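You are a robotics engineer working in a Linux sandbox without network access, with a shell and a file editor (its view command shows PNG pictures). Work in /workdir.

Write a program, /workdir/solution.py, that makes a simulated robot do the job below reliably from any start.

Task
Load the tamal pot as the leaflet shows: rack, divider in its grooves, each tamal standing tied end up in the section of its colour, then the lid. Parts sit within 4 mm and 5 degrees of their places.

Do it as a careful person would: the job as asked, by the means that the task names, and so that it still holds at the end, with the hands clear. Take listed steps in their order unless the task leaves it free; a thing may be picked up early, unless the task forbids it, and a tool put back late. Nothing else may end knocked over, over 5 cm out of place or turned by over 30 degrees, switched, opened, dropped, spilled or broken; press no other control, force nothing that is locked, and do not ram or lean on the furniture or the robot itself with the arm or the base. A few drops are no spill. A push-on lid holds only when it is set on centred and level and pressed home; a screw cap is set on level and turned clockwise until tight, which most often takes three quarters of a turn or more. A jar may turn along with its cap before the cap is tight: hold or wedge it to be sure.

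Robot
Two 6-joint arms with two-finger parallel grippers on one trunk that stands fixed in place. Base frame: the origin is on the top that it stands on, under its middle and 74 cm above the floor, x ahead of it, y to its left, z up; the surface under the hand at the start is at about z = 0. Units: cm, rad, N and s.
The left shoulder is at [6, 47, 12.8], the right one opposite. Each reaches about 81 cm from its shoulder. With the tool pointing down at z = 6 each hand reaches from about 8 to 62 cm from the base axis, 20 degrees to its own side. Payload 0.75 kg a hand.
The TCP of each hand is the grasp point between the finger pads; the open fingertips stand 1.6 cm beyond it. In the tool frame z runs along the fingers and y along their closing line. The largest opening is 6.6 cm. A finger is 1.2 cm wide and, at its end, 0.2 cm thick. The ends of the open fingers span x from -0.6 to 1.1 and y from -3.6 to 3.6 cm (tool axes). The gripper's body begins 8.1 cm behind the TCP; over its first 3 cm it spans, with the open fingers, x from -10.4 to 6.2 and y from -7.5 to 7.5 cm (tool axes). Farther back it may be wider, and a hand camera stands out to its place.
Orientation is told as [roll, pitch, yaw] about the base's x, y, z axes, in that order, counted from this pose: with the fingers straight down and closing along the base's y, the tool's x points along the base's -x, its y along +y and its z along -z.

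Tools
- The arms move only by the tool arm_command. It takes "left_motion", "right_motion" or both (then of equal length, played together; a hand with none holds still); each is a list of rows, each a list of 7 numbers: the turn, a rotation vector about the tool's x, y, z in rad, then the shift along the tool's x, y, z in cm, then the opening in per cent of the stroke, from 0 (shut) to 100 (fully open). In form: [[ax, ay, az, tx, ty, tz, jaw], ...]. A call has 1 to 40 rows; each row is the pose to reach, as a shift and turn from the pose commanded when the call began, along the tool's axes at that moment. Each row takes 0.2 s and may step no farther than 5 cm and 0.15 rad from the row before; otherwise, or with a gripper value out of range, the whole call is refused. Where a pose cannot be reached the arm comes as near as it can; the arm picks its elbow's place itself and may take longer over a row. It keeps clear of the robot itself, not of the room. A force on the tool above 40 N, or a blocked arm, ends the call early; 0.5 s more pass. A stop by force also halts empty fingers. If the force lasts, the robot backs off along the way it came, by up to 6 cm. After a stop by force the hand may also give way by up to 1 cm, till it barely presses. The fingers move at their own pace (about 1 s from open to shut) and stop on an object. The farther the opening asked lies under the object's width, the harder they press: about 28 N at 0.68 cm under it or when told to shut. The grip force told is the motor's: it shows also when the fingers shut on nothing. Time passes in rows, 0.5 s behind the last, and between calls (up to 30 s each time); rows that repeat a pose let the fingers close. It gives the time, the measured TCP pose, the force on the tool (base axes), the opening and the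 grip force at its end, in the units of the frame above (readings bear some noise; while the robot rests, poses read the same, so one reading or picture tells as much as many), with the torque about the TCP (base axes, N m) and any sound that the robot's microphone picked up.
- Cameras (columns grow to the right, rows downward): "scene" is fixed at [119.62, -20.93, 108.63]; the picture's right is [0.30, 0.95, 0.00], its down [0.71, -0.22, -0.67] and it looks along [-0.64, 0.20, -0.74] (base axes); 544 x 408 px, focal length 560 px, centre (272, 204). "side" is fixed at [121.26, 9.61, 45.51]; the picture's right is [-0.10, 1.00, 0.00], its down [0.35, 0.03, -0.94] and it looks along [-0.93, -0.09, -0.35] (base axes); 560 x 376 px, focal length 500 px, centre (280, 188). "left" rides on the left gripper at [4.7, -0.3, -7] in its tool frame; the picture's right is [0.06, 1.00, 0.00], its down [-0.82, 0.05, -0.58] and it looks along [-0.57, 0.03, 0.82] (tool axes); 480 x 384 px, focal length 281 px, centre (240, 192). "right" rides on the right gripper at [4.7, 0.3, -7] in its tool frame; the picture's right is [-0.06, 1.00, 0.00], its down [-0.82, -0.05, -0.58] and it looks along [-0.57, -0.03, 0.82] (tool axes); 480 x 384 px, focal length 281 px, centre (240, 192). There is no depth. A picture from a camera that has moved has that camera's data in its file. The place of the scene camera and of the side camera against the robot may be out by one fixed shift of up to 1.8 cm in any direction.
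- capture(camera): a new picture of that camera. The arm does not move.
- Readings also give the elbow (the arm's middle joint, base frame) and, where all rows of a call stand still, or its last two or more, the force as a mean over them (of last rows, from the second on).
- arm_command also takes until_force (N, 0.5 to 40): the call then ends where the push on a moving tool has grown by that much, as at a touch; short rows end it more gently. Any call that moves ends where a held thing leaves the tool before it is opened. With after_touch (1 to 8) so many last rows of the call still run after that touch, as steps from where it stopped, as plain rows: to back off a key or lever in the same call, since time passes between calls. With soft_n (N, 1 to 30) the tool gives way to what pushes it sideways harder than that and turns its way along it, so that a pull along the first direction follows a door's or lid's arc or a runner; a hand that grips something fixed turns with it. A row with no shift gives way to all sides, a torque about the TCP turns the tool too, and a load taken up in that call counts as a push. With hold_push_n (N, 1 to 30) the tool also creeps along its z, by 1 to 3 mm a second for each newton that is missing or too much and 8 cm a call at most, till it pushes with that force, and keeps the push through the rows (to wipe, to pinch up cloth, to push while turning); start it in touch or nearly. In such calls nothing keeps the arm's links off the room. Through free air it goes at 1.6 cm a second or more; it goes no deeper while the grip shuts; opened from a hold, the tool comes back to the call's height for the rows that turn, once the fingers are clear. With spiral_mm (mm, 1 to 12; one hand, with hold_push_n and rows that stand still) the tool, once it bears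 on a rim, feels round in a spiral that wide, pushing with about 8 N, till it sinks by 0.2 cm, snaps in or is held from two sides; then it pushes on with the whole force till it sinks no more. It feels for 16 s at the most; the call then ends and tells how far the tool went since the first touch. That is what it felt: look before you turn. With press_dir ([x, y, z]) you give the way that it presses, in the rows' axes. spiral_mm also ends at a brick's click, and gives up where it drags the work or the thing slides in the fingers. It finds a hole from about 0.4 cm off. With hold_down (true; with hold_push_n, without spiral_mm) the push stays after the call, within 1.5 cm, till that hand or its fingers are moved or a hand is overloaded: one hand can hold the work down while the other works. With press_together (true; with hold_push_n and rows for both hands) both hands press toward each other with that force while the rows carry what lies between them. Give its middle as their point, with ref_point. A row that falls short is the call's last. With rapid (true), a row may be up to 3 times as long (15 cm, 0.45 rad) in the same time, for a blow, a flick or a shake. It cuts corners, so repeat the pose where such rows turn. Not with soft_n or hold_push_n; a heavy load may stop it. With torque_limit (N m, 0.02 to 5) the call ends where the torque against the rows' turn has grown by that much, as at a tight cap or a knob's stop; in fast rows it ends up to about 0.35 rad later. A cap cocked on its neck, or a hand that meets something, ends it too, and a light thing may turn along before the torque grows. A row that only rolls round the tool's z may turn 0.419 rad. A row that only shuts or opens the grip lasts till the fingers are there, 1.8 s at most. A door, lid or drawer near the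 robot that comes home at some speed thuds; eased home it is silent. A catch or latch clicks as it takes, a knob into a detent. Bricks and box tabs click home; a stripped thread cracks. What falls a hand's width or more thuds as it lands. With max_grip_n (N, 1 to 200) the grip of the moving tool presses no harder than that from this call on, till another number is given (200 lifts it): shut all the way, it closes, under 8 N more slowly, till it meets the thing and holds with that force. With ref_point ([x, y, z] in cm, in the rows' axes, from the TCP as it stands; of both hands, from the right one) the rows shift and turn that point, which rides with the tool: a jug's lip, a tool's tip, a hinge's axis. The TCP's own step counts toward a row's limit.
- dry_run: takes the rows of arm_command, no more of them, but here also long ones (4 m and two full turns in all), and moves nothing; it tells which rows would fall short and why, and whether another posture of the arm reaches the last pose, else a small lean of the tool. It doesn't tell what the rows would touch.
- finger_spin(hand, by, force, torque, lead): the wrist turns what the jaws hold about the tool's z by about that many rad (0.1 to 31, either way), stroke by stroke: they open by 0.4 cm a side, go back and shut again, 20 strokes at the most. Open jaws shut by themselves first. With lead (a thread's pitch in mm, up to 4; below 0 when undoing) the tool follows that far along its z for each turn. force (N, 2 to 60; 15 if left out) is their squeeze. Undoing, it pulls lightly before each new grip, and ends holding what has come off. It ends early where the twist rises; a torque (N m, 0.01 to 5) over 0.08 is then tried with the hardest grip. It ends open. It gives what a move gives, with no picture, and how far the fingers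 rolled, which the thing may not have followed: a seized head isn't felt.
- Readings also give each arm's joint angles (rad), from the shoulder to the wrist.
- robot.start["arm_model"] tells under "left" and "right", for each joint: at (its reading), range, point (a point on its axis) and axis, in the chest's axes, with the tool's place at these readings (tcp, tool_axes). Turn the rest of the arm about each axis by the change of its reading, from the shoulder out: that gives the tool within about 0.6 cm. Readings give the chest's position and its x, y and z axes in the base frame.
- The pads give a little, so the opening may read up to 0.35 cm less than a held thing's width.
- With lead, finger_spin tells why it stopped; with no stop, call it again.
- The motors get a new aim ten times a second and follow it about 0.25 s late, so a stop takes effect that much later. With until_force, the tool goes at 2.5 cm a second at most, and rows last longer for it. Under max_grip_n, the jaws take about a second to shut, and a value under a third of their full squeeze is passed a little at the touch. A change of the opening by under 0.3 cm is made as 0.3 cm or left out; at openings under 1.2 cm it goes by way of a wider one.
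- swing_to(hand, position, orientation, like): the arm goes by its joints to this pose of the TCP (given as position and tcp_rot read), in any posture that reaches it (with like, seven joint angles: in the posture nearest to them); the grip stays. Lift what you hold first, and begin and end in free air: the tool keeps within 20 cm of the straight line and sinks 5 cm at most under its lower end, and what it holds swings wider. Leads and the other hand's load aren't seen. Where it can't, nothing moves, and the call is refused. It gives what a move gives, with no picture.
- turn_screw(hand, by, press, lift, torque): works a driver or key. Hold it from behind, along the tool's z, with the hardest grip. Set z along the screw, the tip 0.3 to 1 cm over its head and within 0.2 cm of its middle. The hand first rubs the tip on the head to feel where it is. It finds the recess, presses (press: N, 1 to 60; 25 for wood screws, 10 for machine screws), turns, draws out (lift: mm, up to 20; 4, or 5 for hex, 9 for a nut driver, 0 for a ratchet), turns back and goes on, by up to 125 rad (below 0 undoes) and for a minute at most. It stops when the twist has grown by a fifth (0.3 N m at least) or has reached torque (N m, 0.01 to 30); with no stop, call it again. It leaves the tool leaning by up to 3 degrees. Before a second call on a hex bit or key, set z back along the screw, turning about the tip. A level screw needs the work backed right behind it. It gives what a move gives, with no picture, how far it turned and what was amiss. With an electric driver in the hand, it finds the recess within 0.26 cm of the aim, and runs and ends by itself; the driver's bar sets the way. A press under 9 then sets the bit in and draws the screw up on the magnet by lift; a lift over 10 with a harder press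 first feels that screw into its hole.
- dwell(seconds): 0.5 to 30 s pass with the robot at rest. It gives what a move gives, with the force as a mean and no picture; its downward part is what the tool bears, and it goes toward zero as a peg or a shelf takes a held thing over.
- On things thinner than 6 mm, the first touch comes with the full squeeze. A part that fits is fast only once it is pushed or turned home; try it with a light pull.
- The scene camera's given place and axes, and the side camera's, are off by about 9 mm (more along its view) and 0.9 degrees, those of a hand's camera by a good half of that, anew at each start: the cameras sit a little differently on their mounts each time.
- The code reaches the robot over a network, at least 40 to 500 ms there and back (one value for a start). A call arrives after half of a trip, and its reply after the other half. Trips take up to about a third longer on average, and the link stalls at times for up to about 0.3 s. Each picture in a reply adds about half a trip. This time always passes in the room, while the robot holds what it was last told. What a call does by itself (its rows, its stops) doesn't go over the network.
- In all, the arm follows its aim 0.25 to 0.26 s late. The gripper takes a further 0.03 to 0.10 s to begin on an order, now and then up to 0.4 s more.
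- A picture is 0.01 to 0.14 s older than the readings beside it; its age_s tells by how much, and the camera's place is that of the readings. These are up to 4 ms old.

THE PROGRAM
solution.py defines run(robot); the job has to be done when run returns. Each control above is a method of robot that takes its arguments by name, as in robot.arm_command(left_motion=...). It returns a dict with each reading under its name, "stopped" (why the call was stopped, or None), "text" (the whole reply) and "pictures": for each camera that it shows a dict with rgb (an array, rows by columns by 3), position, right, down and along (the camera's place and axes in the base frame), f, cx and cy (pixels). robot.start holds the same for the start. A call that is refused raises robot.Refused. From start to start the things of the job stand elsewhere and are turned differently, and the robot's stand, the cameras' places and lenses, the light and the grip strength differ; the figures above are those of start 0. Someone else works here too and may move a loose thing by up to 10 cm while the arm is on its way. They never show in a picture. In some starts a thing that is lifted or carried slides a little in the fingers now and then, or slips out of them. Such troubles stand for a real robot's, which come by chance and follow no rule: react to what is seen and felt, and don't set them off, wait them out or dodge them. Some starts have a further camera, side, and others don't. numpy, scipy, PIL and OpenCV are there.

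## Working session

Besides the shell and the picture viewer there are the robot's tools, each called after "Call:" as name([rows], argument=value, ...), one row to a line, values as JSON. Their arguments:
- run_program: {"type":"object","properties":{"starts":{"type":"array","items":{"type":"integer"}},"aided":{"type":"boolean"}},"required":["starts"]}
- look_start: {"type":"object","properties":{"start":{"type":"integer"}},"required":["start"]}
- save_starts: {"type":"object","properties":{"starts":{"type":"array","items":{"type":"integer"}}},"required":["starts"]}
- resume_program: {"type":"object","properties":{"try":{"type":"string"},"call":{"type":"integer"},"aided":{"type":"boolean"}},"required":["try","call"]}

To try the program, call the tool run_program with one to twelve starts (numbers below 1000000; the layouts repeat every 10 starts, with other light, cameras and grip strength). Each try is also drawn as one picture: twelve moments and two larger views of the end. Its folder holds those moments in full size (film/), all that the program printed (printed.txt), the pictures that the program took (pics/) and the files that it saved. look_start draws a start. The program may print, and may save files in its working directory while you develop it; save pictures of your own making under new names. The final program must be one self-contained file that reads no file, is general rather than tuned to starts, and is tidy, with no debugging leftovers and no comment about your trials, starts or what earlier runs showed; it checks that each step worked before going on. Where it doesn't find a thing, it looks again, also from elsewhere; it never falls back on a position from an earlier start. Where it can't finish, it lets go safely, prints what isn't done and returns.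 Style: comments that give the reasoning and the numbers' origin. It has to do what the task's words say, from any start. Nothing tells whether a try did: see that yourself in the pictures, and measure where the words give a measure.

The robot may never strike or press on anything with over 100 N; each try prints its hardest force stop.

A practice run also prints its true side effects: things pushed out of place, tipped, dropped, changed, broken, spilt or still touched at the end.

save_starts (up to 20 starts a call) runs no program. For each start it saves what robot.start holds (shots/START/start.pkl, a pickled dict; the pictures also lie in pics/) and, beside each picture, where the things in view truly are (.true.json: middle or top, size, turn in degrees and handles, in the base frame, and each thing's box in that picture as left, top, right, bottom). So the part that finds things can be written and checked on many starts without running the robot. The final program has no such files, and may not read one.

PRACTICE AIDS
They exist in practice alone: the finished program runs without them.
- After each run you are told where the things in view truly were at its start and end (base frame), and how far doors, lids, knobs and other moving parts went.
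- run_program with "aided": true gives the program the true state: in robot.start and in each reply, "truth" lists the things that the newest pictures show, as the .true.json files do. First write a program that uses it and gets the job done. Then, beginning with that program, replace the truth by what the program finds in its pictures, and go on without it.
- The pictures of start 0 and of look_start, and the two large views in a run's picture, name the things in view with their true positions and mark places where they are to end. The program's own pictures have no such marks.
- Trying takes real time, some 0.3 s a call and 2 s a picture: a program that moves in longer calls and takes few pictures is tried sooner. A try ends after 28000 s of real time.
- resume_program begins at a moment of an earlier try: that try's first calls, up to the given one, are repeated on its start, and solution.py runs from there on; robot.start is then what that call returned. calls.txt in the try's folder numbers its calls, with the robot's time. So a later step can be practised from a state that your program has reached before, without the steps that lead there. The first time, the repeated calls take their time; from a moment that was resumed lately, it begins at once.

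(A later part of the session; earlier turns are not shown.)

```bash
cd /workdir && cat src/p4_sight.py
```

```text
# ---------------------------------------------------------------- pictures

def sample(image, at):
    """Bilinear samples at pixel places (..., n, 2)."""
    at = np.asarray(at, np.float32)
    flat = at.reshape(-1, at.shape[-2], 2)
    values = cv2.remap(image, flat[..., 0], flat[..., 1], cv2.INTER_LINEAR, borderMode=cv2.BORDER_REPLICATE)
    return values.reshape(*at.shape[:-1], -1)


def blur(image, sigma):
    return cv2.GaussianBlur(image, (0, 0), sigma)


def step_strength(slope, kind):
    """How much a slope of (grey, blush, warmth) along the outward normal looks like that kind of step."""
    if kind == ANY:
        return norm(slope)
    channel, sign = {DARK: (0, 1), BRIGHT: (0, -1), REDDISH: (1, -1), GREENISH: (1, 1)}[kind]
    return sign * slope[..., channel]


Still = collections.namedtuple("Still", "pose")


class Picture:
    # Grey; blush, which is about zero on steel and on wood whatever the light's cast, above zero on
    # red and pink and below on green; and warmth, which tells wood from steel.
    CHANNELS = np.array([[0.33, 0.34, 0.33], [0.85, -1.35, 0.5], [0.7, 0.0, -0.7]], np.float32)
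    FAINT = 0.008       # the least slope per pixel that is not grain, with mid grey at 0.5

    def __init__(self, data, camera, fingers=None):
        self.camera, self.fingers = camera, fingers
        self.f, self.centre = data["f"], np.array([data["cx"], data["cy"]]) - 0.5
        self.rgb = data["rgb"].astype(np.float32) / 255
        self.size = np.array(self.rgb.shape[1::-1])
        self.channels = blur(self.rgb @ self.CHANNELS.T, 0.6) * np.float32(0.75 / np.percentile(self.rgb, 90))
        self.maps = {}

    def still(self):
        """Keep the picture good for searches after its camera has moved on."""
        self.clear(self.centre)
        self.camera = Still(self.camera.pose)
        return self

    def pixels(self, seen):
        """Pixel places of points in the camera's own frame."""
        return self.f * seen[..., :2] / np.maximum(seen[..., 2:], 0.3) + self.centre

    def project(self, points):
        return self.pixels(self.camera.pose.inverse()(points))

    def clear(self, at, margin=4):
        """Which pixel places lie in the picture and off the fingers."""
        if "clear" not in self.maps:
            free = np.zeros(self.size[::-1], np.uint8)
            free[1:-1, 1:-1] = 1
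            for solid in self.fingers.solids() if self.fingers else ():
                hull = cv2.convexHull(self.pixels(self.camera.local.inverse()(solid)).astype(np.int32))
                cv2.fillConvexPoly(free, hull, 0)
            self.maps["clear"] = cv2.erode(free, np.ones((2 * margin + 1,) * 2, np.uint8)) > 0
        return self.maps["clear"][self.cells(at)]

    def cells(self, at):
        column, row = np.moveaxis(np.clip(np.rint(at), 0, self.size - 1).astype(int), -1, 0)
        return row, column

    def husk(self, number):
        """From 0 to 1: how much each pixel has that husk's colour. Ratios of channels don't change with shade."""
        if ("husk", number) not in self.maps:
            logs = np.log(blur(self.rgb, 1.0) + 0.02)
            blush, warmth = logs @ self.CHANNELS[1], logs[..., 0] - logs[..., 2]
            # Typical blush and warmth: green -0.36 and 0.5, red 0.6 and 1.2, pink 0.28 and 0.4, wood 0 and 0.5.
            margin = (np.minimum(-0.17 - blush, warmth / 2), np.minimum(blush - 0.25, (warmth - 0.78) / 2),
                      np.minimum(blush - 0.12, (0.78 - warmth) / 2))[number]
            self.maps["husk", number] = np.clip(0.5 + margin / 0.12, 0, 1)
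        return self.maps["husk", number]

    def moved(self, image, way):
        """The image as it is that many pixels away from each pixel."""
        return cv2.warpAffine(image, np.float32([[1, 0, -way[0]], [0, 1, -way[1]]]), self.size)

    def darkness(self, radius):
        """How much darker each pixel is than all that surrounds it at a little over that radius."""
        size = 2 * int(np.ceil(1.3 * radius + 1.5)) + 1
        if ("dark", size) not in self.maps:
            grey = blur(self.channels[..., 0], max(0.5, 0.3 * radius))
            around = cv2.morphologyEx(grey, cv2.MORPH_CLOSE, cv2.getStructuringElement(cv2.MORPH_ELLIPSE, (size, size)))
            self.maps["dark", size] = 1 - grey / (around + 1e-3)
        return self.maps["dark", size]

    def likeness(self, kind, direction, slack):
        """From 0 to 1: an outline of that kind, with its normal in that sixteenth, passes within slack pixels."""
        if kind >= HUSK:
            return self.husk(kind - HUSK)
        if (kind, direction, slack) not in self.maps:
            if "slopes" not in self.maps:
                soft = blur(self.channels, 0.7)
                self.maps["slopes"] = [cv2.Sobel(soft, -1, *d, scale=0.125) for d in ((1, 0), (0, 1))]
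            c, s = heading(direction * 22.5)[:2].astype(np.float32)
            dx, dy = self.maps["slopes"]
            if kind == DOT:
                match = np.clip(self.darkness(direction) / 0.3, 0, 1)
            elif kind == LINE:
                sides = [self.moved(self.channels[..., 0], (k * c, k * s)) for k in (-2.5, 2.5)]
                ends = [self.moved(self.channels[..., 0], (-k * s, k * c)) for k in (-1.5, 1.5)]
                match = np.clip((np.minimum(*ends) - np.maximum(*sides)) / 0.05, 0, 1)
            elif kind >= HUSK_EDGE:
                inside, outside = (self.moved(self.husk(kind - HUSK_EDGE), (k * c, k * s)) for k in (-2.5, 1.5))
                match = inside * (1 - outside)
            else:
                across, along = step_strength(c * dx + s * dy, kind), step_strength(c * dy - s * dx, kind)
                match = np.maximum(across, 0) ** 2 / (across ** 2 + 6 * along ** 2 + (1.5 * self.FAINT) ** 2)
            self.maps[kind, direction, slack] = cv2.dilate(match, np.ones((2 * slack + 1,) * 2, np.uint8))
        return self.maps[kind, direction, slack]

    def find_edges(self, at, normals, kinds, reach):
        """For each place, the offset along its normal to the best edge of its kind, and that edge's strength."""
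        offsets = np.arange(-reach - 2.5, reach + 2.6, 0.5)
        line = at[:, None] + offsets[None, :, None] * normals[:, None]
        beside = normals[:, None, ::-1] * [1, -1]
        profile = sum(sample(self.channels, line + k * beside) for k in (-1.5, 0, 1.5)) / 3
        slope = (profile[:, 7:-3] - profile[:, 3:-7]) / 2
        strength = np.zeros(slope.shape[:2])
        for kind in set(kinds):
            if kind == LINE:
                grey = profile[kinds == kind, :, 0]
                middle, left, right = grey[:, 5:-5], grey[:, :-10], grey[:, 10:]
                strength[kinds == kind] = (middle - (left + right) / 2) / 2 * (middle > np.maximum(left, right))
            elif kind >= HUSK_EDGE:
                # A bright background bleeds into the husk's colour, so the step tells the edge's place.
                husk = sample(self.husk(kind - HUSK_EDGE), line[kinds == kind])[..., 0]
                leaves = husk[:, :-10] * (1 - 0.7 * husk[:, 8:-2])
                strength[kinds == kind] = (norm(slope[kinds == kind]) + self.FAINT) * leaves
            else:
                strength[kinds == kind] = step_strength(slope[kinds == kind], kind)
        offsets = offsets[6:-6]
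        before, peak, after = strength[:, :-2], strength[:, 1:-1], strength[:, 2:]
        # Of several edges, a nearer one may be fainter.
        merit = np.where((peak >= before) & (peak > after), peak, 0) * np.exp(-(offsets / reach) ** 2)
        best = np.arange(len(at)), merit.argmax(axis=1)
        between = 0.25 * (before[best] - after[best]) / np.minimum(before[best] - 2 * peak[best] + after[best], -1e-9)
        return offsets[best[1]] + between, np.where(merit[best] > 0, peak[best], 0)

    def find_dots(self, at, radius):
        """The middle of the dark spot at each place, and how dark it is."""
        darkness = self.darkness(np.median(radius))
        steps = np.linspace(-1, 1, 11)
        disc = np.array([p for p in itertools.product(steps, steps) if np.hypot(*p) <= 1])
        window = disc * (1.2 * radius + 2)[:, None, None]
        for _ in range(4):
            values = sample(darkness, at[:, None] + window)[..., 0]
            depth = values.max(axis=1)
            weight = np.maximum(values - 0.35 * depth[:, None], 0) + 1e-9
            at = at + np.einsum("nk,nkc->nc", weight, window) / weight.sum(axis=1)[:, None]
        return at, depth


class Sight:
    """Finds things in pictures by their outlines, and feeds what it measures to the belief."""
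    HOLE = 0.35         # radius of the rack's holes, and about that of the hub's bore

    def __init__(self, belief, things, arms):
        self.belief, self.things, self.arms = belief, things, arms

    def hidden(self, picture, thing, points):
        """Which points lie behind the other things or behind an arm."""
        eye, hidden = picture.camera.pose.t, np.zeros(len(points), bool)
        for other in self.things:
            if other is not thing:
                into = other.pose.inverse()
                hidden |= other.hides(into(eye), into(points))
        for arm in self.arms:
            if arm.fingers is not picture.fingers:
                hidden |= passes(eye, points, arm.balls(arm.hand.q, arm.hand.gap) * [1, 1, 1, 0.85])
        return hidden

    def visible(self, picture, thing, pose):
        """The part of the thing's outline, at that pose, which nothing known hides."""
        eye = pose.inverse()(picture.camera.pose.t)
        outline = thing.outline(eye)
        return outline.keep(~thing.hides(eye, outline.points) & ~self.hidden(picture, thing, pose(outline.points)))

    @staticmethod
    def drawn(picture, outline, pose):
        """The outline's pixel places, outward normals and depths."""
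        seen = picture.camera.pose.inverse() @ pose
        points = seen(outline.points)
        at = picture.pixels(points)
        along = unit(picture.pixels(seen(outline.points + 0.01 * unit(outline.tangents))) - at)
        normals = along[:, ::-1] * [1, -1]
        outward = picture.pixels(seen(outline.points + 0.01 * outline.outward)) - at
        return at, normals * np.where(np.sum(normals * outward, axis=1) < 0, -1, 1)[:, None], points[:, 2]

    def scores(self, picture, thing, pose, shifts, slack):
        """How well the outline matches at each shift of that pose, from 0 to 1."""
        outline = self.visible(picture, thing, pose)
        if not len(outline.points):
            return np.zeros(len(shifts))
        _, normals, depth = self.drawn(picture, outline, pose)
        slack = max(slack, min(3, int(thing.ROUGH * picture.f / max(np.median(depth), 1))))
        at = picture.project(pose(outline.points)[:, None] + shifts)
        clear = np.ones(at.shape[:2], bool) if thing is picture.fingers else picture.clear(at)
        rows, columns = picture.cells(at)
        directions = np.rint(np.degrees(np.arctan2(normals[:, 1], normals[:, 0])) / 22.5).astype(int)
        directions %= np.where(np.isin(outline.kind, (ANY, LINE)), 8, 16)
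        sizes = np.clip(np.rint(self.HOLE * picture.f / np.maximum(depth, 1)), 1, 12).astype(int)
        directions = np.where(outline.kind < DOT, directions, sizes)
        match = np.zeros(clear.shape)
        for kind, direction in set(zip(outline.kind, directions)):
            i = (outline.kind == kind) & (directions == direction)
            match[i] = picture.likeness(kind, direction, slack)[rows[i], columns[i]] * clear[i]
        # A few points that match by chance must not beat a whole outline.
        edge = outline.kind < HUSK
        score = match[edge].sum(axis=0) / (clear[edge].sum(axis=0) + 0.15 * edge.sum() + 8)
        return score if edge.all() else score * (match[~edge].sum(axis=0) + 0.5) / (clear[~edge].sum(axis=0) + 1)

    def search(self, picture, thing, pose, reach, swing=0.0, coarse=False, taken=()):
        """The best match within reach (cm) and swing (degrees) of a standing pose: (score, pose)."""
        per_pixel = norm(pose.t - picture.camera.pose.t) / picture.f
        while True:
            slack = int(np.clip(np.ceil(reach / per_pixel / 25), 1, 4)) + (coarse and thing.SYMMETRY == 360)
            step = 1.5 * slack * per_pixel
            line = np.arange(-np.ceil(reach / step), np.ceil(reach / step) + 1) * step
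            shifts = np.array([(x, y, 0) for x in line for y in line if np.hypot(x, y) <= reach + step])
            turn_step = np.degrees(1.3 * step / thing.SPAN)
            yaws = np.linspace(-swing, swing, 2 * int(np.ceil(swing / turn_step)) + 1)
            poses = [Pose(turn_z(yaw) @ pose.R, pose.t) for yaw in yaws]
            table = np.array([self.scores(picture, thing, p, shifts, slack) for p in poses])
            for other in taken:
                table[:, norm((pose.t + shifts - other.pose.t)[:, :2]) < thing.GIRTH + other.GIRTH] = 0
            # Slack makes the top flat; its middle is the answer.
            i, j = np.unravel_index(table.argmax(), table.shape)
            near = (table >= 0.97 * table[i, j]) & (norm(shifts - shifts[j]) < 2.5 * step) \
                & (np.abs(np.arange(len(yaws)) - i) <= 2)[:, None]
            rows, columns = np.nonzero(near)
            pose = Pose(turn_z(yaws[rows].mean()) @ pose.R, pose.t + shifts[columns].mean(axis=0))
            if slack == 1 or coarse:
                return table[i, j], pose
            reach, swing = 3 * step, min(swing, 2 * turn_step)

    def scan(self, picture, thing, centre, reach, yaw=0.0, count=3):
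        """The best separate matches of a standing thing anywhere within reach of a place, best first."""
        eye = picture.camera.pose.t
        tile = min(reach, 0.11 * norm(centre - eye) + 2)
        line = np.arange(-np.ceil(reach / tile), np.ceil(reach / tile) + 1) * 1.4 * tile
        places = np.array([(centre[0] + x, centre[1] + y, thing.GROUND) for x in line for y in line
                           if np.hypot(x, y) < reach + 0.3 * tile])
        at = picture.project(places + 4 * UP)
        edge = 0.7 * picture.f * tile / norm(places - eye)[:, None]
        in_view = np.all((at > -edge) & (at < picture.size + edge), axis=1)
        taken = [other for other in self.things if other is not thing]
        found = [self.search(picture, thing, Pose(turn_z(yaw), place), tile, thing.SYMMETRY / 2, True, taken) for place in places[in_view]]
        found = sorted(found, key=lambda match: -match[0])[:2 * count]
        found = [self.search(picture, thing, pose, 0.15 * tile, min(thing.SYMMETRY, 60 / thing.SPAN), taken=taken)
                 for _, pose in found]
        best = []
        for score, pose in sorted(found, key=lambda match: -match[0]):
            if all(norm(pose.t - other.t) > 3 for _, other in best):
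                best.append((score, pose))
        return best[:count]

    def best(self, pictures, thing, poses, shifts, slack, cost=0.0):
        """The best match in all pictures of one of the poses at one of the shifts: (score, pose).

        The cost, by pose and shift, decides between matches that are nearly as good.
        """
        table = np.mean([[self.scores(picture, thing, pose, shifts, slack) for pose in poses] for picture in pictures], axis=0)
        i, j = np.unravel_index((table * (1 - cost)).argmax(), table.shape)
        return table[i, j], poses[i].shifted(shifts[j])

    def climb(self, pictures, thing, pose, slack):
        """Shift and turn a pose about its middle, in steps that suit the slack, as long as the match improves."""
        step = 0.15 * slack
        shifts = step * grid(*[range(-2, 3)] * 3)
        for _ in range(6):
            axes = pose.R.T[:2 + (thing.SPAN > 1 and thing.SYMMETRY > 0)]
            poses = [pose] + [pose.swung(axis * step / 3.5, pose(thing.HEIGHT / 2 * UP)) for axis in (*axes, *-axes)]
            cost = 0.002 * (norm(shifts) / step + (np.arange(len(poses)) > 0)[:, None])
            before, (score, pose) = pose, self.best(pictures, thing, poses, shifts, slack, cost)
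            if np.allclose(pose.t, before.t):
                break
        return score, pose

    def husk_poses(self, pictures, tamal, centre, reach):
        """Rough poses for a tamal in any attitude: along the space that all pictures show in its colour."""
        line, heights = np.arange(-reach, reach, 0.5), np.arange(0.5, 18, 0.5)
        cells = grid(centre[0] + line, centre[1] + line, heights)
        husk = np.array([picture.husk(tamal.number)[picture.cells(picture.project(cells))] > 0.5 for picture in pictures])
        some = np.flatnonzero(husk.sum(axis=0) >= 2)
        # A picture tells nothing of a cell that is hidden, or that lies before a known tamal of that colour.
        known = np.reshape([(*other.pose(z * UP), 2.2) for other in self.things for z in range(1, 11)
                            if other.name == tamal.name], (-1, 4))
        tells = np.array([picture.clear(picture.project(cells[some])) & ~self.hidden(picture, tamal, cells[some])
                          & ~passes(picture.camera.pose.t, cells[some], known, beyond=True) for picture in pictures])
        solid = np.zeros(len(cells), bool)
        solid[some] = (tells.sum(axis=0) >= 2) & np.all(husk[:, some] | ~tells, axis=0)
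        labels = ndimage.label(ndimage.binary_dilation(solid.reshape(len(line), len(line), -1)))[0].ravel() * solid
        sizes = np.bincount(labels)
        for label in [k for k in np.argsort(-sizes) if k and sizes[k] > 25][:3]:
            lump = cells[labels == label]
            middle, longest = lump.mean(axis=0), np.linalg.eigh(np.cov(lump.T))[1][:, -1]
            for axis in (longest, -longest, UP):
                level = heading(bearing(axis) + 90)
                R, top = np.c_[level, np.cross(axis, level), axis], np.percentile((lump - middle) @ axis, 97)
                # Either all of it shows, or only the tied end.
                yield from (Pose(R, middle - back * axis) for back in (4.5, tamal.HEIGHT - top))

    def fallen_poses(self, pictures, part):
        """Rough poses for a steel part that may have come to lie at any height below where it was last known."""
        last, line = part.pose, np.arange(-6, 6.1, 0.8)
        tilts = [np.radians(tilt) * heading(way) for tilt in (14, 28) for way in range(0, 360, 45)] + [0 * UP]
        for z in np.arange(last.t[2], 0, -1.2):
            level = Pose(turn_z(last.yaw), (*last.t[:2], z))
            poses = [level.swung(tilt, level(part.HEIGHT / 2 * UP)) for tilt in tilts]
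            yield self.best(pictures, part, poses, grid(line, line, [0]), 4)[1]

    def hunt(self, pictures, part, centre, reach):
        """The best match of a part in any attitude, in pictures from several sides: (score, pose)."""
        rough = self.husk_poses(pictures, part, centre, reach) if isinstance(part, Tamal) else self.fallen_poses(pictures, part)
        matches = [(0.0, pose) for pose in (part.pose, part.origin, *rough) if pose]
        for slack, keep in ((4, 4), (2, 2), (1, 1)):
            matches = sorted((self.climb(pictures, part, pose, slack) for _, pose in matches), key=lambda match: -match[0])[:keep]
        return matches[0]

    def measure(self, picture, thing, pose, reach):
        """Pair outline points with what is found within reach (pixels) of them."""
        outline = self.visible(picture, thing, pose)
        at, _, depth = self.drawn(picture, outline.keep(outline.kind < HUSK), pose)
        if thing is picture.fingers:
            outline.keep(np.all((at > 4) & (at < picture.size - 5), axis=1))
        else:
            outline.keep(picture.clear(at) & (depth > 1))
        at, normals, depth = self.drawn(picture, outline, pose)
        edge, dot = outline.kind != DOT, outline.kind == DOT
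        found, good = at.copy(), np.zeros(len(at), bool)
        if edge.any():
            offset, strength = picture.find_edges(at[edge], normals[edge], outline.kind[edge], reach)
            found[edge] += offset[:, None] * normals[edge]
            good[edge] = strength > picture.FAINT
        if dot.any():
            found[dot], darkness = picture.find_dots(at[dot], self.HOLE * picture.f / depth[dot])
            good[dot] = darkness > 0.15
        # A dot is measured twice, along both axes of the picture.
        rows = np.r_[np.flatnonzero(good), np.flatnonzero(good & dot)]
        normals[dot] = [1, 0]
        normals = normals[rows]
        normals[good.sum():] = [0, 1]
        return dict(thing=thing, points=outline.points[rows], found=found[rows], normals=normals,
                    curve=outline.curve[rows], dot=dot[rows], expected=len(at) + dot.sum(),
                    near=np.maximum(1.2, thing.ROUGH * picture.f / depth[rows]))

    def misses(self, picture, pairs):
        """The pixel misses of the pairs, and how each unknown would shrink them."""
        camera, camera_twists = picture.camera.locate()
        pose, twists = pairs["thing"].frame.locate()
        points = pose(pairs["points"])
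        seen = camera.inverse()(points)
        normals = pairs["normals"]
        miss = np.sum((pairs["found"] - picture.pixels(seen)) * normals, axis=1)
        way = np.c_[normals, -np.sum(normals * seen[:, :2], axis=1) / seen[:, 2]] * picture.f / seen[:, 2:]
        way = way @ camera.R.T
        return miss, np.c_[np.cross(points, way), way] @ (twists - camera_twists)

    def fit(self, picture, thing, pose):
        """Update the belief from a thing's outline near that pose.

        Gives the share of the outline that matches, and by how many spreads the belief had to move.
        """
        belief = self.belief
        prior, certainty = belief.x.copy(), np.linalg.inv(belief.P)
        for reach, tolerance in ((5.0, 4.0), (3.0, 1.5), (2.0, 1.0)):
            pairs = self.measure(picture, thing, pose, reach)
            if len(pairs["points"]) < 12:
                return 0.0, 0.0
            for iteration in range(4):
                miss, J = self.misses(picture, pairs)
                # The guess may lie far from the belief, so at first no pair counts as an outlier.
                trust = np.ones(len(miss)) if reach == 5.0 and iteration == 0 else 1 / (1 + (miss / tolerance) ** 2) ** 2
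                weight = trust / np.where(pairs["dot"], 0.4, 0.6) ** 2
                A = certainty + J.T @ (weight[:, None] * J)
                b = certainty @ (prior - belief.x) + J.T @ (weight * miss)
                # Blur shifts a whole edge alike, by some 0.4 pixels: many points on it don't average that out.
                for curve in set(pairs["curve"][~pairs["dot"]]):
                    w = weight * (pairs["curve"] == curve)
                    common = 1 / (w.sum() + 1 / 0.4 ** 2)
                    A -= common * np.outer(w @ J, w @ J)
                    b -= common * (w @ J) * (w @ miss)
                belief.x += np.linalg.solve(A, b)
            pose = thing.pose
        belief.P = np.linalg.inv(A)
        share = np.sum(np.abs(self.misses(picture, pairs)[0]) < pairs["near"]) / (pairs["expected"] + 4)
        return share, np.sqrt((belief.x - prior) @ certainty @ (belief.x - prior))
```

```bash
cd /workdir && cat src/p5_arm.py src/p6_plan.py
```

```text
# ---------------------------------------------------------------- the arms

def eased(count):
    """Steps from just above 0 to 1 that start and stop gently."""
    return (1 - np.cos(np.pi * np.arange(1, count + 1) / count)) / 2


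class Arm:
    """Leads a hand to true poses, making up for its joints' friction and droop."""
    FRICTION = np.array([4.8, 10.0, 7.0, 2.5, 3.0, 4.0]) / 1000    # rad by which a moving joint trails its aim
    DROOP = np.array([0, 0.33, 0.3, 0.2, 0.2, 0]) / 1000           # rad per cm of lever
    STROKE, ROW = 6.6, 0.2
    # Balls (x, y, z, radius) in the tool's frame that cover a finger, with y from its gripping face,
    # and the rest of the hand: rail, camera, bracket and motors.
    FINGER = np.array([(0.45, 0.0, 1.1, 0.5), (0.35, 0.1, 0.2, 0.8), (0.3, 0.45, -1.2, 1.15), (0.3, 1.3, -3.4, 1.9),
                       (0, 2.4, -6.0, 2.8)])
    PALM = np.array([(0, -5.5, -9.8, 2.3), (0, 0, -10.0, 3.0), (0, 5.5, -9.8, 2.3), (4.6, 0, -8.3, 1.8),
                     (-7.6, 0, -10.3, 3.0), (-4.0, 0, -12.0, 3.0), (0, 0, -14.5, 3.6)])

    def __init__(self, robot, belief, side):
        self.robot, self.side = robot, side
        self.hand = Hand(belief, robot.start, side)
        self.chain, self.fingers = self.hand.chain, Fingers(self.hand)
        self.opening, self.bias = self.hand.gap, np.zeros(6)
        self.aim = None                     # the commanded pose
        self.load = self.load_gap = None    # the part that the fingers closed on, and their gap then

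    @property
    def pose(self):
        return self.hand.pose

    @property
    def holding(self):
        return bool(self.load) and self.hand.gap > self.load_gap / 2

    def balls(self, q, gap):
        """Balls that cover the whole arm at these motor angles."""
        tool, joints, _ = self.chain.forward(q + self.hand.errors(q))
        finger = self.FINGER + [0, gap / 2, 0, 0]
        hand = np.vstack([finger, finger * [1, -1, 1, 1], self.PALM])
        links = np.vstack([np.linspace(joints[1], joints[2], 8), np.linspace(joints[2], joints[4], 8)[1:]])
        return np.vstack([np.c_[tool(hand[:, :3]), hand[:, 3]], np.c_[links, np.full(len(links), 3.4)]])

    def slack(self, pose):
        """How far the arm is from full stretch."""
        return self.chain.length - norm(pose(self.chain.wrist) - self.chain.shoulder)

    def reach(self, pose):
        """Motor angles for a pose, with the elbow up and the wrist bent down; or None."""
        if self.slack(pose) < 0.5:
            return None
        waist = -bearing(pose(self.chain.wrist) - self.chain.shoulder)
        roll = np.clip(wrap(waist + bearing(pose.R[:, 1]) - 90), -165, 165)
        return self.hand.angles_for(pose, np.radians([waist, 0, 80, 0, 85, roll]))

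    def fix_aim(self):
        """Rows count from the commanded pose, which no reading tells; a short swing up or inward sets it."""
        here = self.chain.forward(self.hand.q)[0]
        inward = unit((self.chain.shoulder - here.t) * [1, 1, 0])
        for up, pull in ((1.5, 0), (1, 2), (0, 2), (1, -2), (0, 0), (-1, 1)):
            aim = here.shifted(up * UP + pull * inward)
            try:
                self.hand.read(self.robot.swing_to(
                    hand=self.side, position=aim.t.tolist(), like=np.insert(self.hand.q, 2, 0.0).tolist(),
                    orientation=Rotation.from_matrix(aim.R @ FINGERS_DOWN).as_euler("xyz").tolist()))
            except self.robot.Refused:
                continue
            self.aim = aim
            return
        self.aim = here

    def send(self, steps, **options):
        rows = [np.r_[turn_vector(step.R), step.t, min(100.0, 100 * self.opening / self.STROKE)].tolist() for step in steps]
        try:
            reply = self.robot.arm_command(**{self.side + "_motion": rows}, **options)
        except self.robot.Refused as refusal:
            trouble = f"refused: {refusal}"
        else:
            self.hand.read(reply)
            self.reply = reply  #D
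            self.aim = self.aim @ steps[-1]
            short = norm(self.aim.t - tool_reading(reply, self.side).t) > 5
            trouble = reply["stopped"] or short and "left short of its aim"
        if trouble:
            self.fix_aim()
            raise Failed(f"the {self.side} arm was {trouble.split(';')[0]}")

    def play(self, aims, **options):
        """Send joint aims as rows, of which a call takes 40."""
        poses = [self.chain.forward(q)[0] for q in aims]
        for first in range(0, len(poses), 40):
            self.send([self.aim.inverse() @ pose for pose in poses[first:first + 40]], **options)

    def route(self, start, q, goal, speed=18.0):
        """Motor angles, a row apart, along a straight line on which the hand turns about the upright; or None."""
        swing = wrap(bearing(goal.R[:, 1]) - bearing(start.R[:, 1]))
        for yaw in (swing, swing - 360 * np.sign(swing)) if abs(swing) > 20 else (swing,):
            end = Pose(turn_z(-yaw) @ goal.R, goal.t)
            # A row may turn 0.15 rad; easing in and out makes the fastest row 1.6 times the mean.
            turning = np.hypot(np.radians(yaw), norm(turn_vector(start.R.T @ end.R)))
            count = int(np.ceil(1.6 * max(norm(goal.t - start.t) / (speed * self.ROW), turning / 0.115, 0.1)))
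            angles = [q]
            for part in eased(count):
                pose = start.toward(end, part)
                next_q = self.hand.angles_for(Pose(turn_z(yaw * part) @ pose.R, pose.t), angles[-1])
                if next_q is None or np.abs(next_q - angles[-1]).max() > 0.45:
                    break
                angles.append(next_q)
            else:
                return np.array(angles[1:])
        return None

    def swing(self, q, goal):
        """Motor angles, a row apart, that take each joint straight to its goal; or None."""
        end = self.reach(goal)
        if end is None:
            return None
        count = int(np.ceil(np.abs(end - q) @ [1.6, 1.6, 1.2, 1, 1, 1] / 0.085)) + 1
        return q + (end - q) * eased(count)[:, None]

    def drive(self, angles, learn=True, **options):
        """Run through motor angles. Each aim leads its joint by the friction, and lets off at the end."""
        q = self.hand.q
        lead, aims = np.zeros(6), []
        for target in angles:
            lead = np.clip(lead + 6 * (target - q), -self.FRICTION, self.FRICTION)
            rest = target + self.bias - self.DROOP * self.hand.levers(target)
            aims.append(rest + lead)
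            q = target
        self.play(aims + [aims[-1]] * 2 + [rest], **options)
        if learn:
            # A joint that was pushed shows where its friction band lies; the arm's tremor allows only half a step.
            pushed = np.abs(lead) > 0.6 * self.FRICTION
            self.bias += np.clip(q - self.hand.q, -0.02, 0.02) * np.where(pushed, 0.5, 0.2)

    def move(self, *goals, speed=18.0, **options):
        start, q, legs = self.pose, self.hand.q, []
        for goal in goals:
            legs.append(self.route(start, q, goal, speed))
            if legs[-1] is None:
                raise Failed(f"the {self.side} arm can't reach {goal.t.round(1)}")
            start, q = goal, legs[-1][-1]
        self.drive(np.vstack(legs), **options)

    def settle(self, goal, point=(0, 0, 0), within=0.1, tries=8):
        """Correct until a point of the tool's frame is that near its place, seen from above."""
        for _ in range(tries):
            miss = goal(point) - self.pose(point)
            askew = np.degrees(norm(turn_vector(goal.R @ self.pose.R.T)))
            if norm(miss[:2]) < within and abs(miss[2]) < 2.5 * within and askew < 0.5:
                return True
            self.move(goal, speed=5.0)
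        return False

    def grip(self, opening, force=200.0):
        self.opening = opening
        self.send([Pose()] * 3, max_grip_n=force)
        return self.hand.gap

    def look(self):
        data = self.robot.capture(camera=self.side)["pictures"][self.side]
        self.hand.follow(camera_reading(data) @ self.hand.mount.inverse(), self.hand.q)
        return Picture(data, self.hand.camera, self.fingers)


# ---------------------------------------------------------------- where the arms may go

Surroundings = collections.namedtuple("Surroundings", "cylinders balls ground")
# How a part is carried: by which arm, with the tool at which pose in its frame, and to which pose.
Plan = collections.namedtuple("Plan", "risk arm hold end", defaults=(None, None, None))


class Planner:
    """Chooses grips, viewpoints and ways by how much room they leave."""
    TRUNK = ((0, 0, 9, 6.0), (-1, 0, 35, 3.5), (-5, 0, 99, 3.5))    # upright cylinders, like a thing's BULK

    def __init__(self, things, arms):
        self.things, self.arms, self.fixtures = things, arms, list(self.TRUNK)

    def surroundings(self, arm, ignore=None, other_arm=True):
        """The cylinders (x, y, top, radius) and balls (x, y, z, radius) that an arm must avoid, and the ground."""
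        carried = [each.load for each in self.arms]
        cylinders = [self.fixtures] + [thing.cylinders(thing.pose) for thing in self.things if thing not in (ignore, *carried)]
        other = self.arms[arm is self.arms[0]]
        # A tamal may have rolled off the board.
        ground = min(BOARD, ignore.pose(ignore.HEIGHT / 2 * UP)[2] - 1.45) if ignore else BOARD
        return Surroundings(np.vstack(cylinders), other.balls(other.hand.q, other.hand.gap)[:None if other_arm else 0], ground)

    @staticmethod
    def room(arm, q, gap, surroundings, load=None):
        """The free distance round each ball of the arm and each slice of its load."""
        cylinders, others, ground = surroundings
        balls = arm.balls(q, gap)
        parts = np.c_[balls, np.zeros(len(balls))]
        if load:
            # A level slice is a disc; as the load tips, it turns into a ball.
            bulk = np.vstack([load.BULK, np.array(load.BULK) * [1, 1, 0, 1]])
            pose = arm.chain.forward(q + arm.hand.errors(q))[0] @ load.frame.local
            ball = bulk[:, 3] * np.sin(np.radians(pose.tilt))
            parts = np.vstack([parts, np.c_[pose(bulk[:, :3]), ball, bulk[:, 3] - ball]])
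        beside = norm(parts[:, None, :2] - cylinders[:, :2]) - cylinders[:, 3] - parts[:, 4:]
        above = parts[:, 2:3] - cylinders[:, 2]
        free = np.minimum(np.maximum(beside, above), 0) + np.hypot(np.maximum(beside, 0), np.maximum(above, 0))
        # The other arm's true place is less sure than a thing's, and the robot itself wants a berth there.
        between = norm(parts[:, None, :3] - others[:, :3]) - others[:, 3] - parts[:, 4:] - 2.0
        return np.c_[free, between, parts[:, 2] - ground].min(axis=1) - parts[:, 3]

    def risk(self, arm, pose, gap, surroundings):
        """Grows as a pose comes near things, full stretch or a joint's end; infinite if it can't be taken."""
        q = arm.reach(pose)
        if q is None:
            return np.inf
        room = self.room(arm, q, gap, surroundings)
        ends = np.minimum(q - arm.chain.low, arm.chain.high - q)
        if room.min() < 0 or ends.min() < 0.02:
            return np.inf
        return np.exp(-room).sum() + 3 * np.exp(-arm.slack(pose)) + 3 * np.exp(-ends / 0.07).sum()

    def fetches(self, arm, part, holds, limit):
        """Those holds, with their risk, by which the arm can take up the part for less than the limit()."""
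        around, start = self.surroundings(arm, part, other_arm=False), part.pose
        for hold, risk in holds:
            pick = start @ hold
            if abs(pick.R[2, 1]) < 0.5 and pick.R[2, 2] < -0.3:     # closing about level, and from above
                for pose in (pick, max(part.hover(start, hold), pick.shifted(part.LIFT * UP), key=lambda pose: pose.t[2])):
                    if risk < limit():
                        risk += self.risk(arm, pose, part.opening(hold), around)
                if risk < limit():
                    yield hold, risk

    def stance(self, part, pot):
        """The best way to carry a part into the pot; the end is its pose in the pot's frame."""
        best, vessel = Plan(np.inf), pot.pose
        yaw = (vessel.inverse() @ part.pose).yaw
        for arm in self.arms:
            around = self.surroundings(arm, part, other_arm=False)
            for hold, fetching in self.fetches(arm, part, part.holds(), lambda: best.risk):
                for seat in part.seats(yaw, hold):
                    risk = fetching + abs(wrap(seat.yaw - yaw)) / 90 * isinstance(part, (Rack, Lid))
                    for rise in (part.STAGES[0].height - part.REST, 0):
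                        if risk < best.risk:
                            risk += self.risk(arm, (vessel @ seat @ hold).shifted(rise * UP), part.OPENING, around)
                    if risk < best.risk:
                        best = Plan(risk, arm, hold, seat)
        return best

    def rescue(self, tamal, spots):
        """The best way to stand a fallen tamal on one of the spots, or else to lay it there for a better hold."""
        best = Plan(np.inf)
        for arm in self.arms:
            around = self.surroundings(arm, tamal, other_arm=False)._replace(ground=BOARD)
            holds = sorted(self.fetches(arm, tamal, tamal.rescue_holds(), lambda: best.risk), key=lambda hold: hold[1])
            for tip, (hold, fetching), spot in itertools.product((0, 1, -1), holds[:30], spots):
                lying = abs(tip)
                room = np.min(norm(around.cylinders[:, :2] - spot) - around.cylinders[:, 3]) - 4 - 3 * lying
                attitude = Pose(turn(tip * np.pi / 2 * hold.R[:, 1]), 1.5 * lying * UP) @ Pose(t=-5 * lying * UP)
                for yaw in range(0, 360, 30) if room > 0 and (attitude @ hold).R[2, 2] < 0.1 else ():
                    end, risk = Pose(turn_z(yaw), (*spot, BOARD)) @ attitude, fetching + 12 * lying + 3 * np.exp(-room)
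                    for rise in (0, tamal.LIFT):
                        if risk < best.risk:
                            risk += self.risk(arm, (end @ hold).shifted(rise * UP), tamal.opening(hold), around)
                    if risk < best.risk:
                        best = Plan(risk, arm, hold, end)
        return best

    def safest(self, arm, choices, keep_off=None):
        """Of (cost, pose) choices for an empty hand, the pose of least cost and risk.

        It keeps off the given balls instead of the other arm's present ones.
        """
        cylinders, others, ground = self.surroundings(arm)
        # There is no need for close quarters here, and the arm may not be calibrated yet.
        around = cylinders + [0, 0, 1.5, 1.5], (others if keep_off is None else keep_off) + [0, 0, 0, 1.5], ground
        best = (np.inf, None)
        for cost, pose in sorted(choices, key=lambda choice: choice[0]):
            if cost < best[0]:
                best = min(best, (cost + self.risk(arm, pose, arm.STROKE, around), pose), key=lambda choice: choice[0])
        if best[1] is None:
            raise Failed(f"the {arm.side} hand finds no free place")
        return best[1]

    def viewpoint(self, arm, target, distance, lean=0, aside=0, keep_off=None):
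        """A pose from which the hand's camera sees the target just above the fingertips.

        The hand leans about that much, and heads that far aside of straight away from its shoulder.
        """
        choices, mount = [], arm.hand.mount
        for turned, leaning, farther in itertools.product(range(-75, 76, 15), range(-30, 51, 10), (0, 4, 8, -4)):
            R = tool_axes(bearing(target - arm.chain.shoulder) + turned, leaning)
            pose = Pose(R, target - R @ (mount.t + (distance + farther) * mount.R @ unit(np.array([0, -0.15, 1]))))
            choices.append((abs(turned - aside) / 45 + abs(leaning - lean) / 25 + abs(farther) / 8, pose))
        return self.safest(arm, choices, keep_off)

    def parking(self, arm, place):
        """A raised pose near the hand's present one, but well away from a place."""
        choices, shoulder = [], arm.chain.shoulder * [1, 1, 0]
        for turned, radius, height in itertools.product(range(-60, 61, 15), (25, 32, 40), (28, 34, 40)):
            way = bearing(arm.pose.t - shoulder) + turned
            pose = Pose(tool_axes(way, 20), shoulder + radius * heading(way) + height * UP)
            choices.append((norm(pose.t - arm.pose.t) / 20 + max(0, 30 - norm((pose.t - place)[:2])) / 2, pose))
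        return self.safest(arm, choices)

    def way(self, arm, goal, speed):
        """Motor angles for the shortest way to a pose that leaves 2 cm, or else the roomiest one."""
        start, around, gap = arm.pose, self.surroundings(arm), max(arm.hand.gap, arm.opening)
        best = (-np.inf, None)
        for rise, pull, bend in [(None, 0, 0)] + list(itertools.product((0, 4, 9, 15), (0, 7, 14, -7), (0, 1))):
            stops = [goal]
            if rise is not None:
                # Up, across and down; a hand near full stretch has to draw in as it rises.
                top = max(start.t[2], goal.t[2]) + rise
                stops = [self.raised(arm, end, top, pull) for end in (start, goal)] + stops
            if any(stop is None for stop in stops) or (bend and arm.load and not isinstance(arm.load, Tamal)):
                continue
            here, legs = start, [arm.hand.q[None]]
            for i, stop in enumerate(stops):
                leg = arm.swing(legs[-1][-1], stop) if bend and i == 1 else arm.route(here, legs[-1][-1], stop, speed)
                if leg is None:
                    break
                here = stop
                legs.append(leg)
            else:
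                angles = np.vstack(legs)
                room = np.array([self.room(arm, q, gap, around, arm.load) for q in angles])
                # No part needs more room on the way than it has at an end.
                spare = (room - np.minimum(2.0, np.minimum(room[0], room[-1]) - 0.3)).min()
                if spare >= 0:
                    return angles[1:]
                if room.min() > min(0.5, room[0].min()) - 0.2 and spare > best[0]:
                    best = (spare, angles[1:])
        if best[1] is None:
            raise Failed(f"the {arm.side} arm finds no free way")
        return best[1]

    @staticmethod
    def raised(arm, pose, top, pull):
        """That pose at another height, drawn toward the shoulder by pull at least and as far as its reach demands."""
        inward = unit((arm.chain.shoulder - pose.t) * [1, 1, 0])
        for more in range(0, 21, 2):
            stop = pose.shifted((top - pose.t[2]) * UP + (pull + more) * inward)
            if arm.slack(stop) > min(1.5, arm.slack(pose)) - 0.01:
                return stop
        return None
```

```bash
cd /workdir && cat src/p7_scout.py
```

```text
# ---------------------------------------------------------------- looking

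class Scout:
    """Keeps the belief true to the room, and moves the empty hands to look where it has to."""
    WORK_AREA = (np.array([30.0, 0.0, 0.0]), 55.0)      # middle and radius of all that either arm reaches
    VIEWS = ((0, 0), (0, 50), (-25, 0), (0, -50))       # lean and heading; at a lean of -25 the camera looks straight down

    def __init__(self, robot):
        self.robot, self.belief, self.things = robot, Belief(), []
        self.arms = [Arm(robot, self.belief, side) for side in ("left", "right")]
        self.sight, self.planner = Sight(self.belief, self.things, self.arms), Planner(self.things, self.arms)
        self.cameras = {name: Frame(self.belief, camera_reading(data), spread_of(1.5, 0.8, 0.8))
                        for name, data in robot.start["pictures"].items() if name in ("scene", "side")}
        self.pot, self.leaflet = Pot("pot"), Leaflet("leaflet")
        self.rack, self.divider, self.lid = Rack("rack"), Divider("divider"), Lid("lid")
        self.large = (self.pot, self.rack, self.divider, self.lid, self.leaflet)
        self.tamales = [Tamal(colour) for colour in COLOURS for _ in range(3)]
        self.calibrated = set()
        self.sure = set()       # things that a hand's camera has found, and that have been left alone since

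    def other(self, arm):
        return self.arms[arm is self.arms[0]]

    def nearest_arm(self, place):
        return min(self.arms, key=lambda arm: norm(place - arm.chain.shoulder))

    def in_pot(self, part):
        return self.pot.pose.inverse() @ part.pose

    def over_pot(self, place):
        return self.pot in self.things and norm((place - self.pot.pose.t)[:2]) < Pot.BEAD + 0.5

    def put(self, thing, pose, spread, parent=None):
        """Believe that a thing has this pose in the room; from now on it moves with the parent."""
        local = parent.pose.inverse() @ pose if parent else pose
        if thing.frame is None:
            thing.frame = Frame(self.belief, local, spread, parent)
        thing.frame.seat(local, spread, parent)
        if thing not in self.things:
            self.things.append(thing)

    def lose(self, thing):
        """No longer count on a thing's pose, which is kept only as a place to begin the search."""
        self.put(thing, thing.pose, spread_of(1, 1, 1))
        self.things.remove(thing)
        self.sure.discard(thing)

    # ------------------------------------------------------------ in one picture

    def doubt(self, picture, thing):
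        """How far (cm) and by what turn (degrees) a thing may lie from where the picture should show it."""
        pose, twists = thing.frame.locate()
        twists = twists - picture.camera.locate()[1]
        shifts = twists[3:] + np.cross(twists[:3].T, pose(6 * UP)).T
        P = self.belief.P
        return np.sqrt(np.linalg.eigvalsh(shifts @ P @ shifts.T)[-1]), np.degrees(np.sqrt(twists[2] @ P @ twists[2]))

    def accept(self, picture, thing, pose):
        """Fit a thing near a pose; the belief keeps the result only if it is a good and plausible match."""
        before = self.belief.x.copy(), self.belief.P.copy()
        share, surprise = self.sight.fit(picture, thing, pose)
        note(thing.name, 'sh%.2f su%.1f' % (share, surprise), '' if share > thing.SHARE and surprise < 7 else 'REJ')  #D
        if share > thing.SHARE and surprise < 7:
            return True
        self.belief.x, self.belief.P = before
        return False

    def see(self, picture, thing):
        """Refine a thing's pose. False if the picture doesn't show it where it is believed to be."""
        shift, swing = self.doubt(picture, thing)
        score, pose = self.sight.search(picture, thing, thing.pose, 0.2 + 3 * shift, min(8, 3 * swing, thing.SYMMETRY))
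        note('|see d%.2f sc%.2f' % (shift, score), '' if score > thing.SCORE else thing.name + ' NO')  #D
        return score > thing.SCORE and self.accept(picture, thing, pose)

    def discover(self, picture, thing, centre, reach, least=0.0):
        """Look for a standing thing anywhere within reach of a place; the match has to score that much at least."""
        yaw = thing.pose.yaw if thing.frame else 0.0
        for score, pose in self.sight.scan(picture, thing, centre, reach, yaw):
            note('|disc', thing.name, 'sc%.2f' % score, pose.t[:2])  #D
            if score < max(least, thing.SCORE + 0.1):
                break
            before = thing.frame and (thing.pose, thing.frame.parent, thing in self.things)
            self.put(thing, pose, spread_of([4, 4, 0.03], 0.1, 10 if thing.SYMMETRY else 0.1))
            if self.accept(picture, thing, pose):
                return True
            if before:
                self.put(thing, before[0], spread_of([0.5, 0.5, 0.1], 0.5, 2), before[1])
            if not (before and before[2]):
                self.things.remove(thing)
        return False

    def see_load(self, arm, pictures):
        """Find how the load lies in the fingers, in which it may have slid and swung about the closing line."""
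        part, tool = arm.load, arm.pose
        closing, angles = tool.R[:, 1], np.arange(-14, 14.1, 1.0)
        shifts = grid(np.arange(-1.2, 1.21, 0.1), np.arange(-2.4, 0.81, 0.1)) @ [np.cross(closing, UP), UP]
        poses = [part.pose.swung(closing * angle, tool(part.PAD)) for angle in np.radians(angles)]
        score, pose = self.sight.best(pictures, part, poses, shifts, 1, 0.06 * (norm(shifts) + 0.15 * np.abs(angles)[:, None]))
        change = tool.inverse() @ pose @ part.frame.local.inverse()
        moved = norm(change(part.PAD) - part.PAD) + 0.15 * change.tilt
        note('|load sc%.2f ang%.0f' % (score, change.tilt), change(part.PAD) - part.PAD)  #D
        if score < part.SCORE:
            return False
        slide, swing = 0.06 + moved / 2, np.radians(0.6 + 3 * moved)
        part.frame.loosen([slide, 0.02, slide, 0.003, swing, 0.003])
        guess, seen = tool.inverse() @ pose, False
        for picture in pictures:
            seen |= self.accept(picture, part, part.pose if seen else arm.pose @ guess)
        return seen

    def calibrate(self, arm, picture):
        """Find the camera's seat from where it shows the fingers."""
        shifts = grid(*[np.arange(-1.2, 1.21, 0.1)] * 3)
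        scores = self.sight.scores(picture, arm.fingers, arm.pose, shifts, 1)
        if self.accept(picture, arm.fingers, arm.pose.shifted(shifts[scores >= 0.97 * scores.max()].mean(axis=0))):
            self.calibrated.add(arm)

    # ------------------------------------------------------------ from several places

    def travel(self, arm, goal):
        arm.drive(self.planner.way(arm, goal, 12.0 if arm.load else 20.0))

    def make_way(self, arm, place):
        if norm((arm.pose.t - place)[:2]) < 20:
            self.travel(arm, self.planner.parking(arm, place))

    def fixed_picture(self, name):
        return Picture(self.robot.capture(camera=name)["pictures"][name], self.cameras[name])

    def view(self, arm, target, distance=26.0, lean=0, aside=0, keep_off=None):
        """Bring a hand's camera to bear on a point, and take a picture."""
        arm.opening = arm.STROKE
        self.travel(arm, self.planner.viewpoint(arm, target, distance, lean, aside, keep_off))
        picture = arm.look()
        if arm not in self.calibrated:
            self.calibrate(arm, picture)
        return picture

    def views(self, place):
        """Pictures of a place from several sides, as far as they can be had."""
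        arm = self.nearest_arm(place)
        target = self.pot.pose(9 * UP) if self.over_pot(place) else place * [1, 1, 0] + (BOARD + 4) * UP
        with contextlib.suppress(Failed):
            self.make_way(self.other(arm), place)
        for lean, aside in self.VIEWS:
            with contextlib.suppress(Failed):
                yield self.view(arm, target, 26, lean, aside)

    def leads(self, thing):
        """Places to look for a thing: where it was, where the fixed cameras show its like, then all over."""
        if thing.frame:
            yield thing.pose(thing.HEIGHT / 2 * UP)
        if isinstance(thing, Part) and thing.origin:
            yield from (thing.origin.t, self.pot.pose.t)
        for name in self.cameras:
            for _, pose in self.sight.scan(self.fixed_picture(name), thing, *self.WORK_AREA)[:2]:
                yield pose.t
        yield from grid((8, 30, 52), (-22, 0, 22), [BOARD])

    def hunt(self, pictures, part, place):
        """Look for a part that may have fallen into any attitude."""
        score, pose = self.sight.hunt(pictures, part, place, 16)
        note('|hunt', part.name, 'sc%.2f' % score, pose.t, 'axis', pose.R[:, 2])  #D
        if score < part.SCORE + 0.05:
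            return False
        if isinstance(part, Tamal) and pose.tilt < 8:
            # It can't rest at so small a tilt, and its turn hardly shows.
            pose = Pose(turn_z((part.origin or part.pose).yaw), pose(6 * UP) - 6 * UP)
        inside = self.over_pot(pose(part.HEIGHT / 2 * UP))
        self.put(part, pose, spread_of(0.25, 2, 5), self.pot.frame if inside else None)
        return True

    def find(self, thing):
        """Make sure of a thing's pose with a hand's camera."""
        may_have_fallen = isinstance(thing, Part) and thing.frame
        # One picture doesn't tell whether a tamal stands in the tray, on it or beside the board.
        needs_hunt = may_have_fallen and isinstance(thing, Tamal)
        if needs_hunt:
            self.lose(thing)
        for place in self.leads(thing):
            stills = []
            for picture in self.views(place):
                if not needs_hunt and (thing in self.things and self.see(picture, thing) or self.discover(picture, thing, place, 15)):
                    self.sure.add(thing)
                    return
                # Things that are known nearby tell just where the camera was.
                for near in sorted(self.sure, key=lambda near: norm(near.pose.t - place))[:3]:
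                    self.see(picture, near)
                stills.append(picture.still())
            if may_have_fallen and len(stills) > 1 and self.hunt(stills, thing, place):
                self.sure.add(thing)
                return
        raise Missing(f"the {thing.name} is nowhere to be seen")

    def glance(self):
        """Keep track from afar of the large things outside the pot, since someone may move them."""
        picture = self.fixed_picture("scene")
        for thing in self.large:
            if thing not in self.things:
                self.discover(picture, thing, *self.WORK_AREA)
            elif not thing.frame.parent:
                score = self.sight.search(picture, thing, thing.pose, 1.0)[0]
                note('|glance', thing.name, '%.2f' % score)  #D
                if score < 0.5 and self.discover(picture, thing, thing.pose.t, 12, score + 0.15):
                    self.sure.discard(thing)

    # ------------------------------------------------------------ getting to know the place

    def begin(self):
        """Find the large things roughly, from afar."""
        pictures = [Picture(self.robot.start["pictures"][name], camera) for name, camera in self.cameras.items()]
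        for thing in self.large:
            any(self.discover(picture, thing, *self.WORK_AREA) for picture in pictures)
        for arm in self.arms:
            arm.fix_aim()

    def survey(self):
        """Calibrate each arm on the pot, and count the tamales."""
        self.find(self.pot)
        for arm in sorted(self.arms, key=lambda arm: norm(self.pot.pose.t - arm.pose.t)):
            for distance, lean, aside in ((24, 0, 0), (30, 20, 35), (32, 30, -10)):
                if not self.see(self.view(arm, self.pot.pose.t + 9 * UP, distance, lean, aside), self.pot):
                    self.find(self.pot)
        if len(self.calibrated) < 2:
            raise Failed("a hand's camera doesn't show its fingers")
        while missing := [tamal for tamal in self.tamales if tamal not in self.things]:
            first = max(missing, key=lambda tamal: tamal.colour == "red")     # red is the surest from afar
            self.find(first)
            for aside in (-25, 25):
                known = [tamal for tamal in self.tamales if tamal in self.things]
                centre = np.mean([tamal.pose.t for tamal in known], axis=0)
                picture = self.view(self.nearest_arm(centre), centre + 5 * UP, aside=aside)
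                for tamal in self.tamales:
                    if not (tamal in known and self.see(picture, tamal)):
                        self.discover(picture, tamal, centre, 15)
        self.square_tamales(picture)

    def square_tamales(self, picture):
        """Take the tamales' turn from the tray's rows; their nearly round outlines only tell the wider side."""
        steps = np.array([a.pose.t - b.pose.t for a, b in itertools.combinations(self.tamales, 2)])
        steps = steps[norm(steps) < 1.25 * np.sort(norm(steps))[5]]
        row = np.degrees(np.angle(np.sum((steps[:, 0] + 1j * steps[:, 1]) ** 4))) / 4
        yaw = max((row, row + 90), key=lambda yaw: sum(
            self.sight.search(picture, tamal, Pose(turn_z(yaw), tamal.pose.t), 0.2)[0] for tamal in self.tamales))
        note('|yaw', yaw)  #D
        for tamal in self.tamales:
            self.put(tamal, Pose(turn_z(yaw), tamal.pose.t), spread_of([0.4, 0.4, 0.03], 0.3, 1.5))
        for tamal in self.tamales:
            self.see(picture, tamal)
            # The tray is part of the board; its pockets lie 6.5 cm apart.
            self.planner.fixtures.append((*tamal.pose.t[:2], BOARD + Tamal.POCKET, 4.7))
        self.sure.update(self.tamales)
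```

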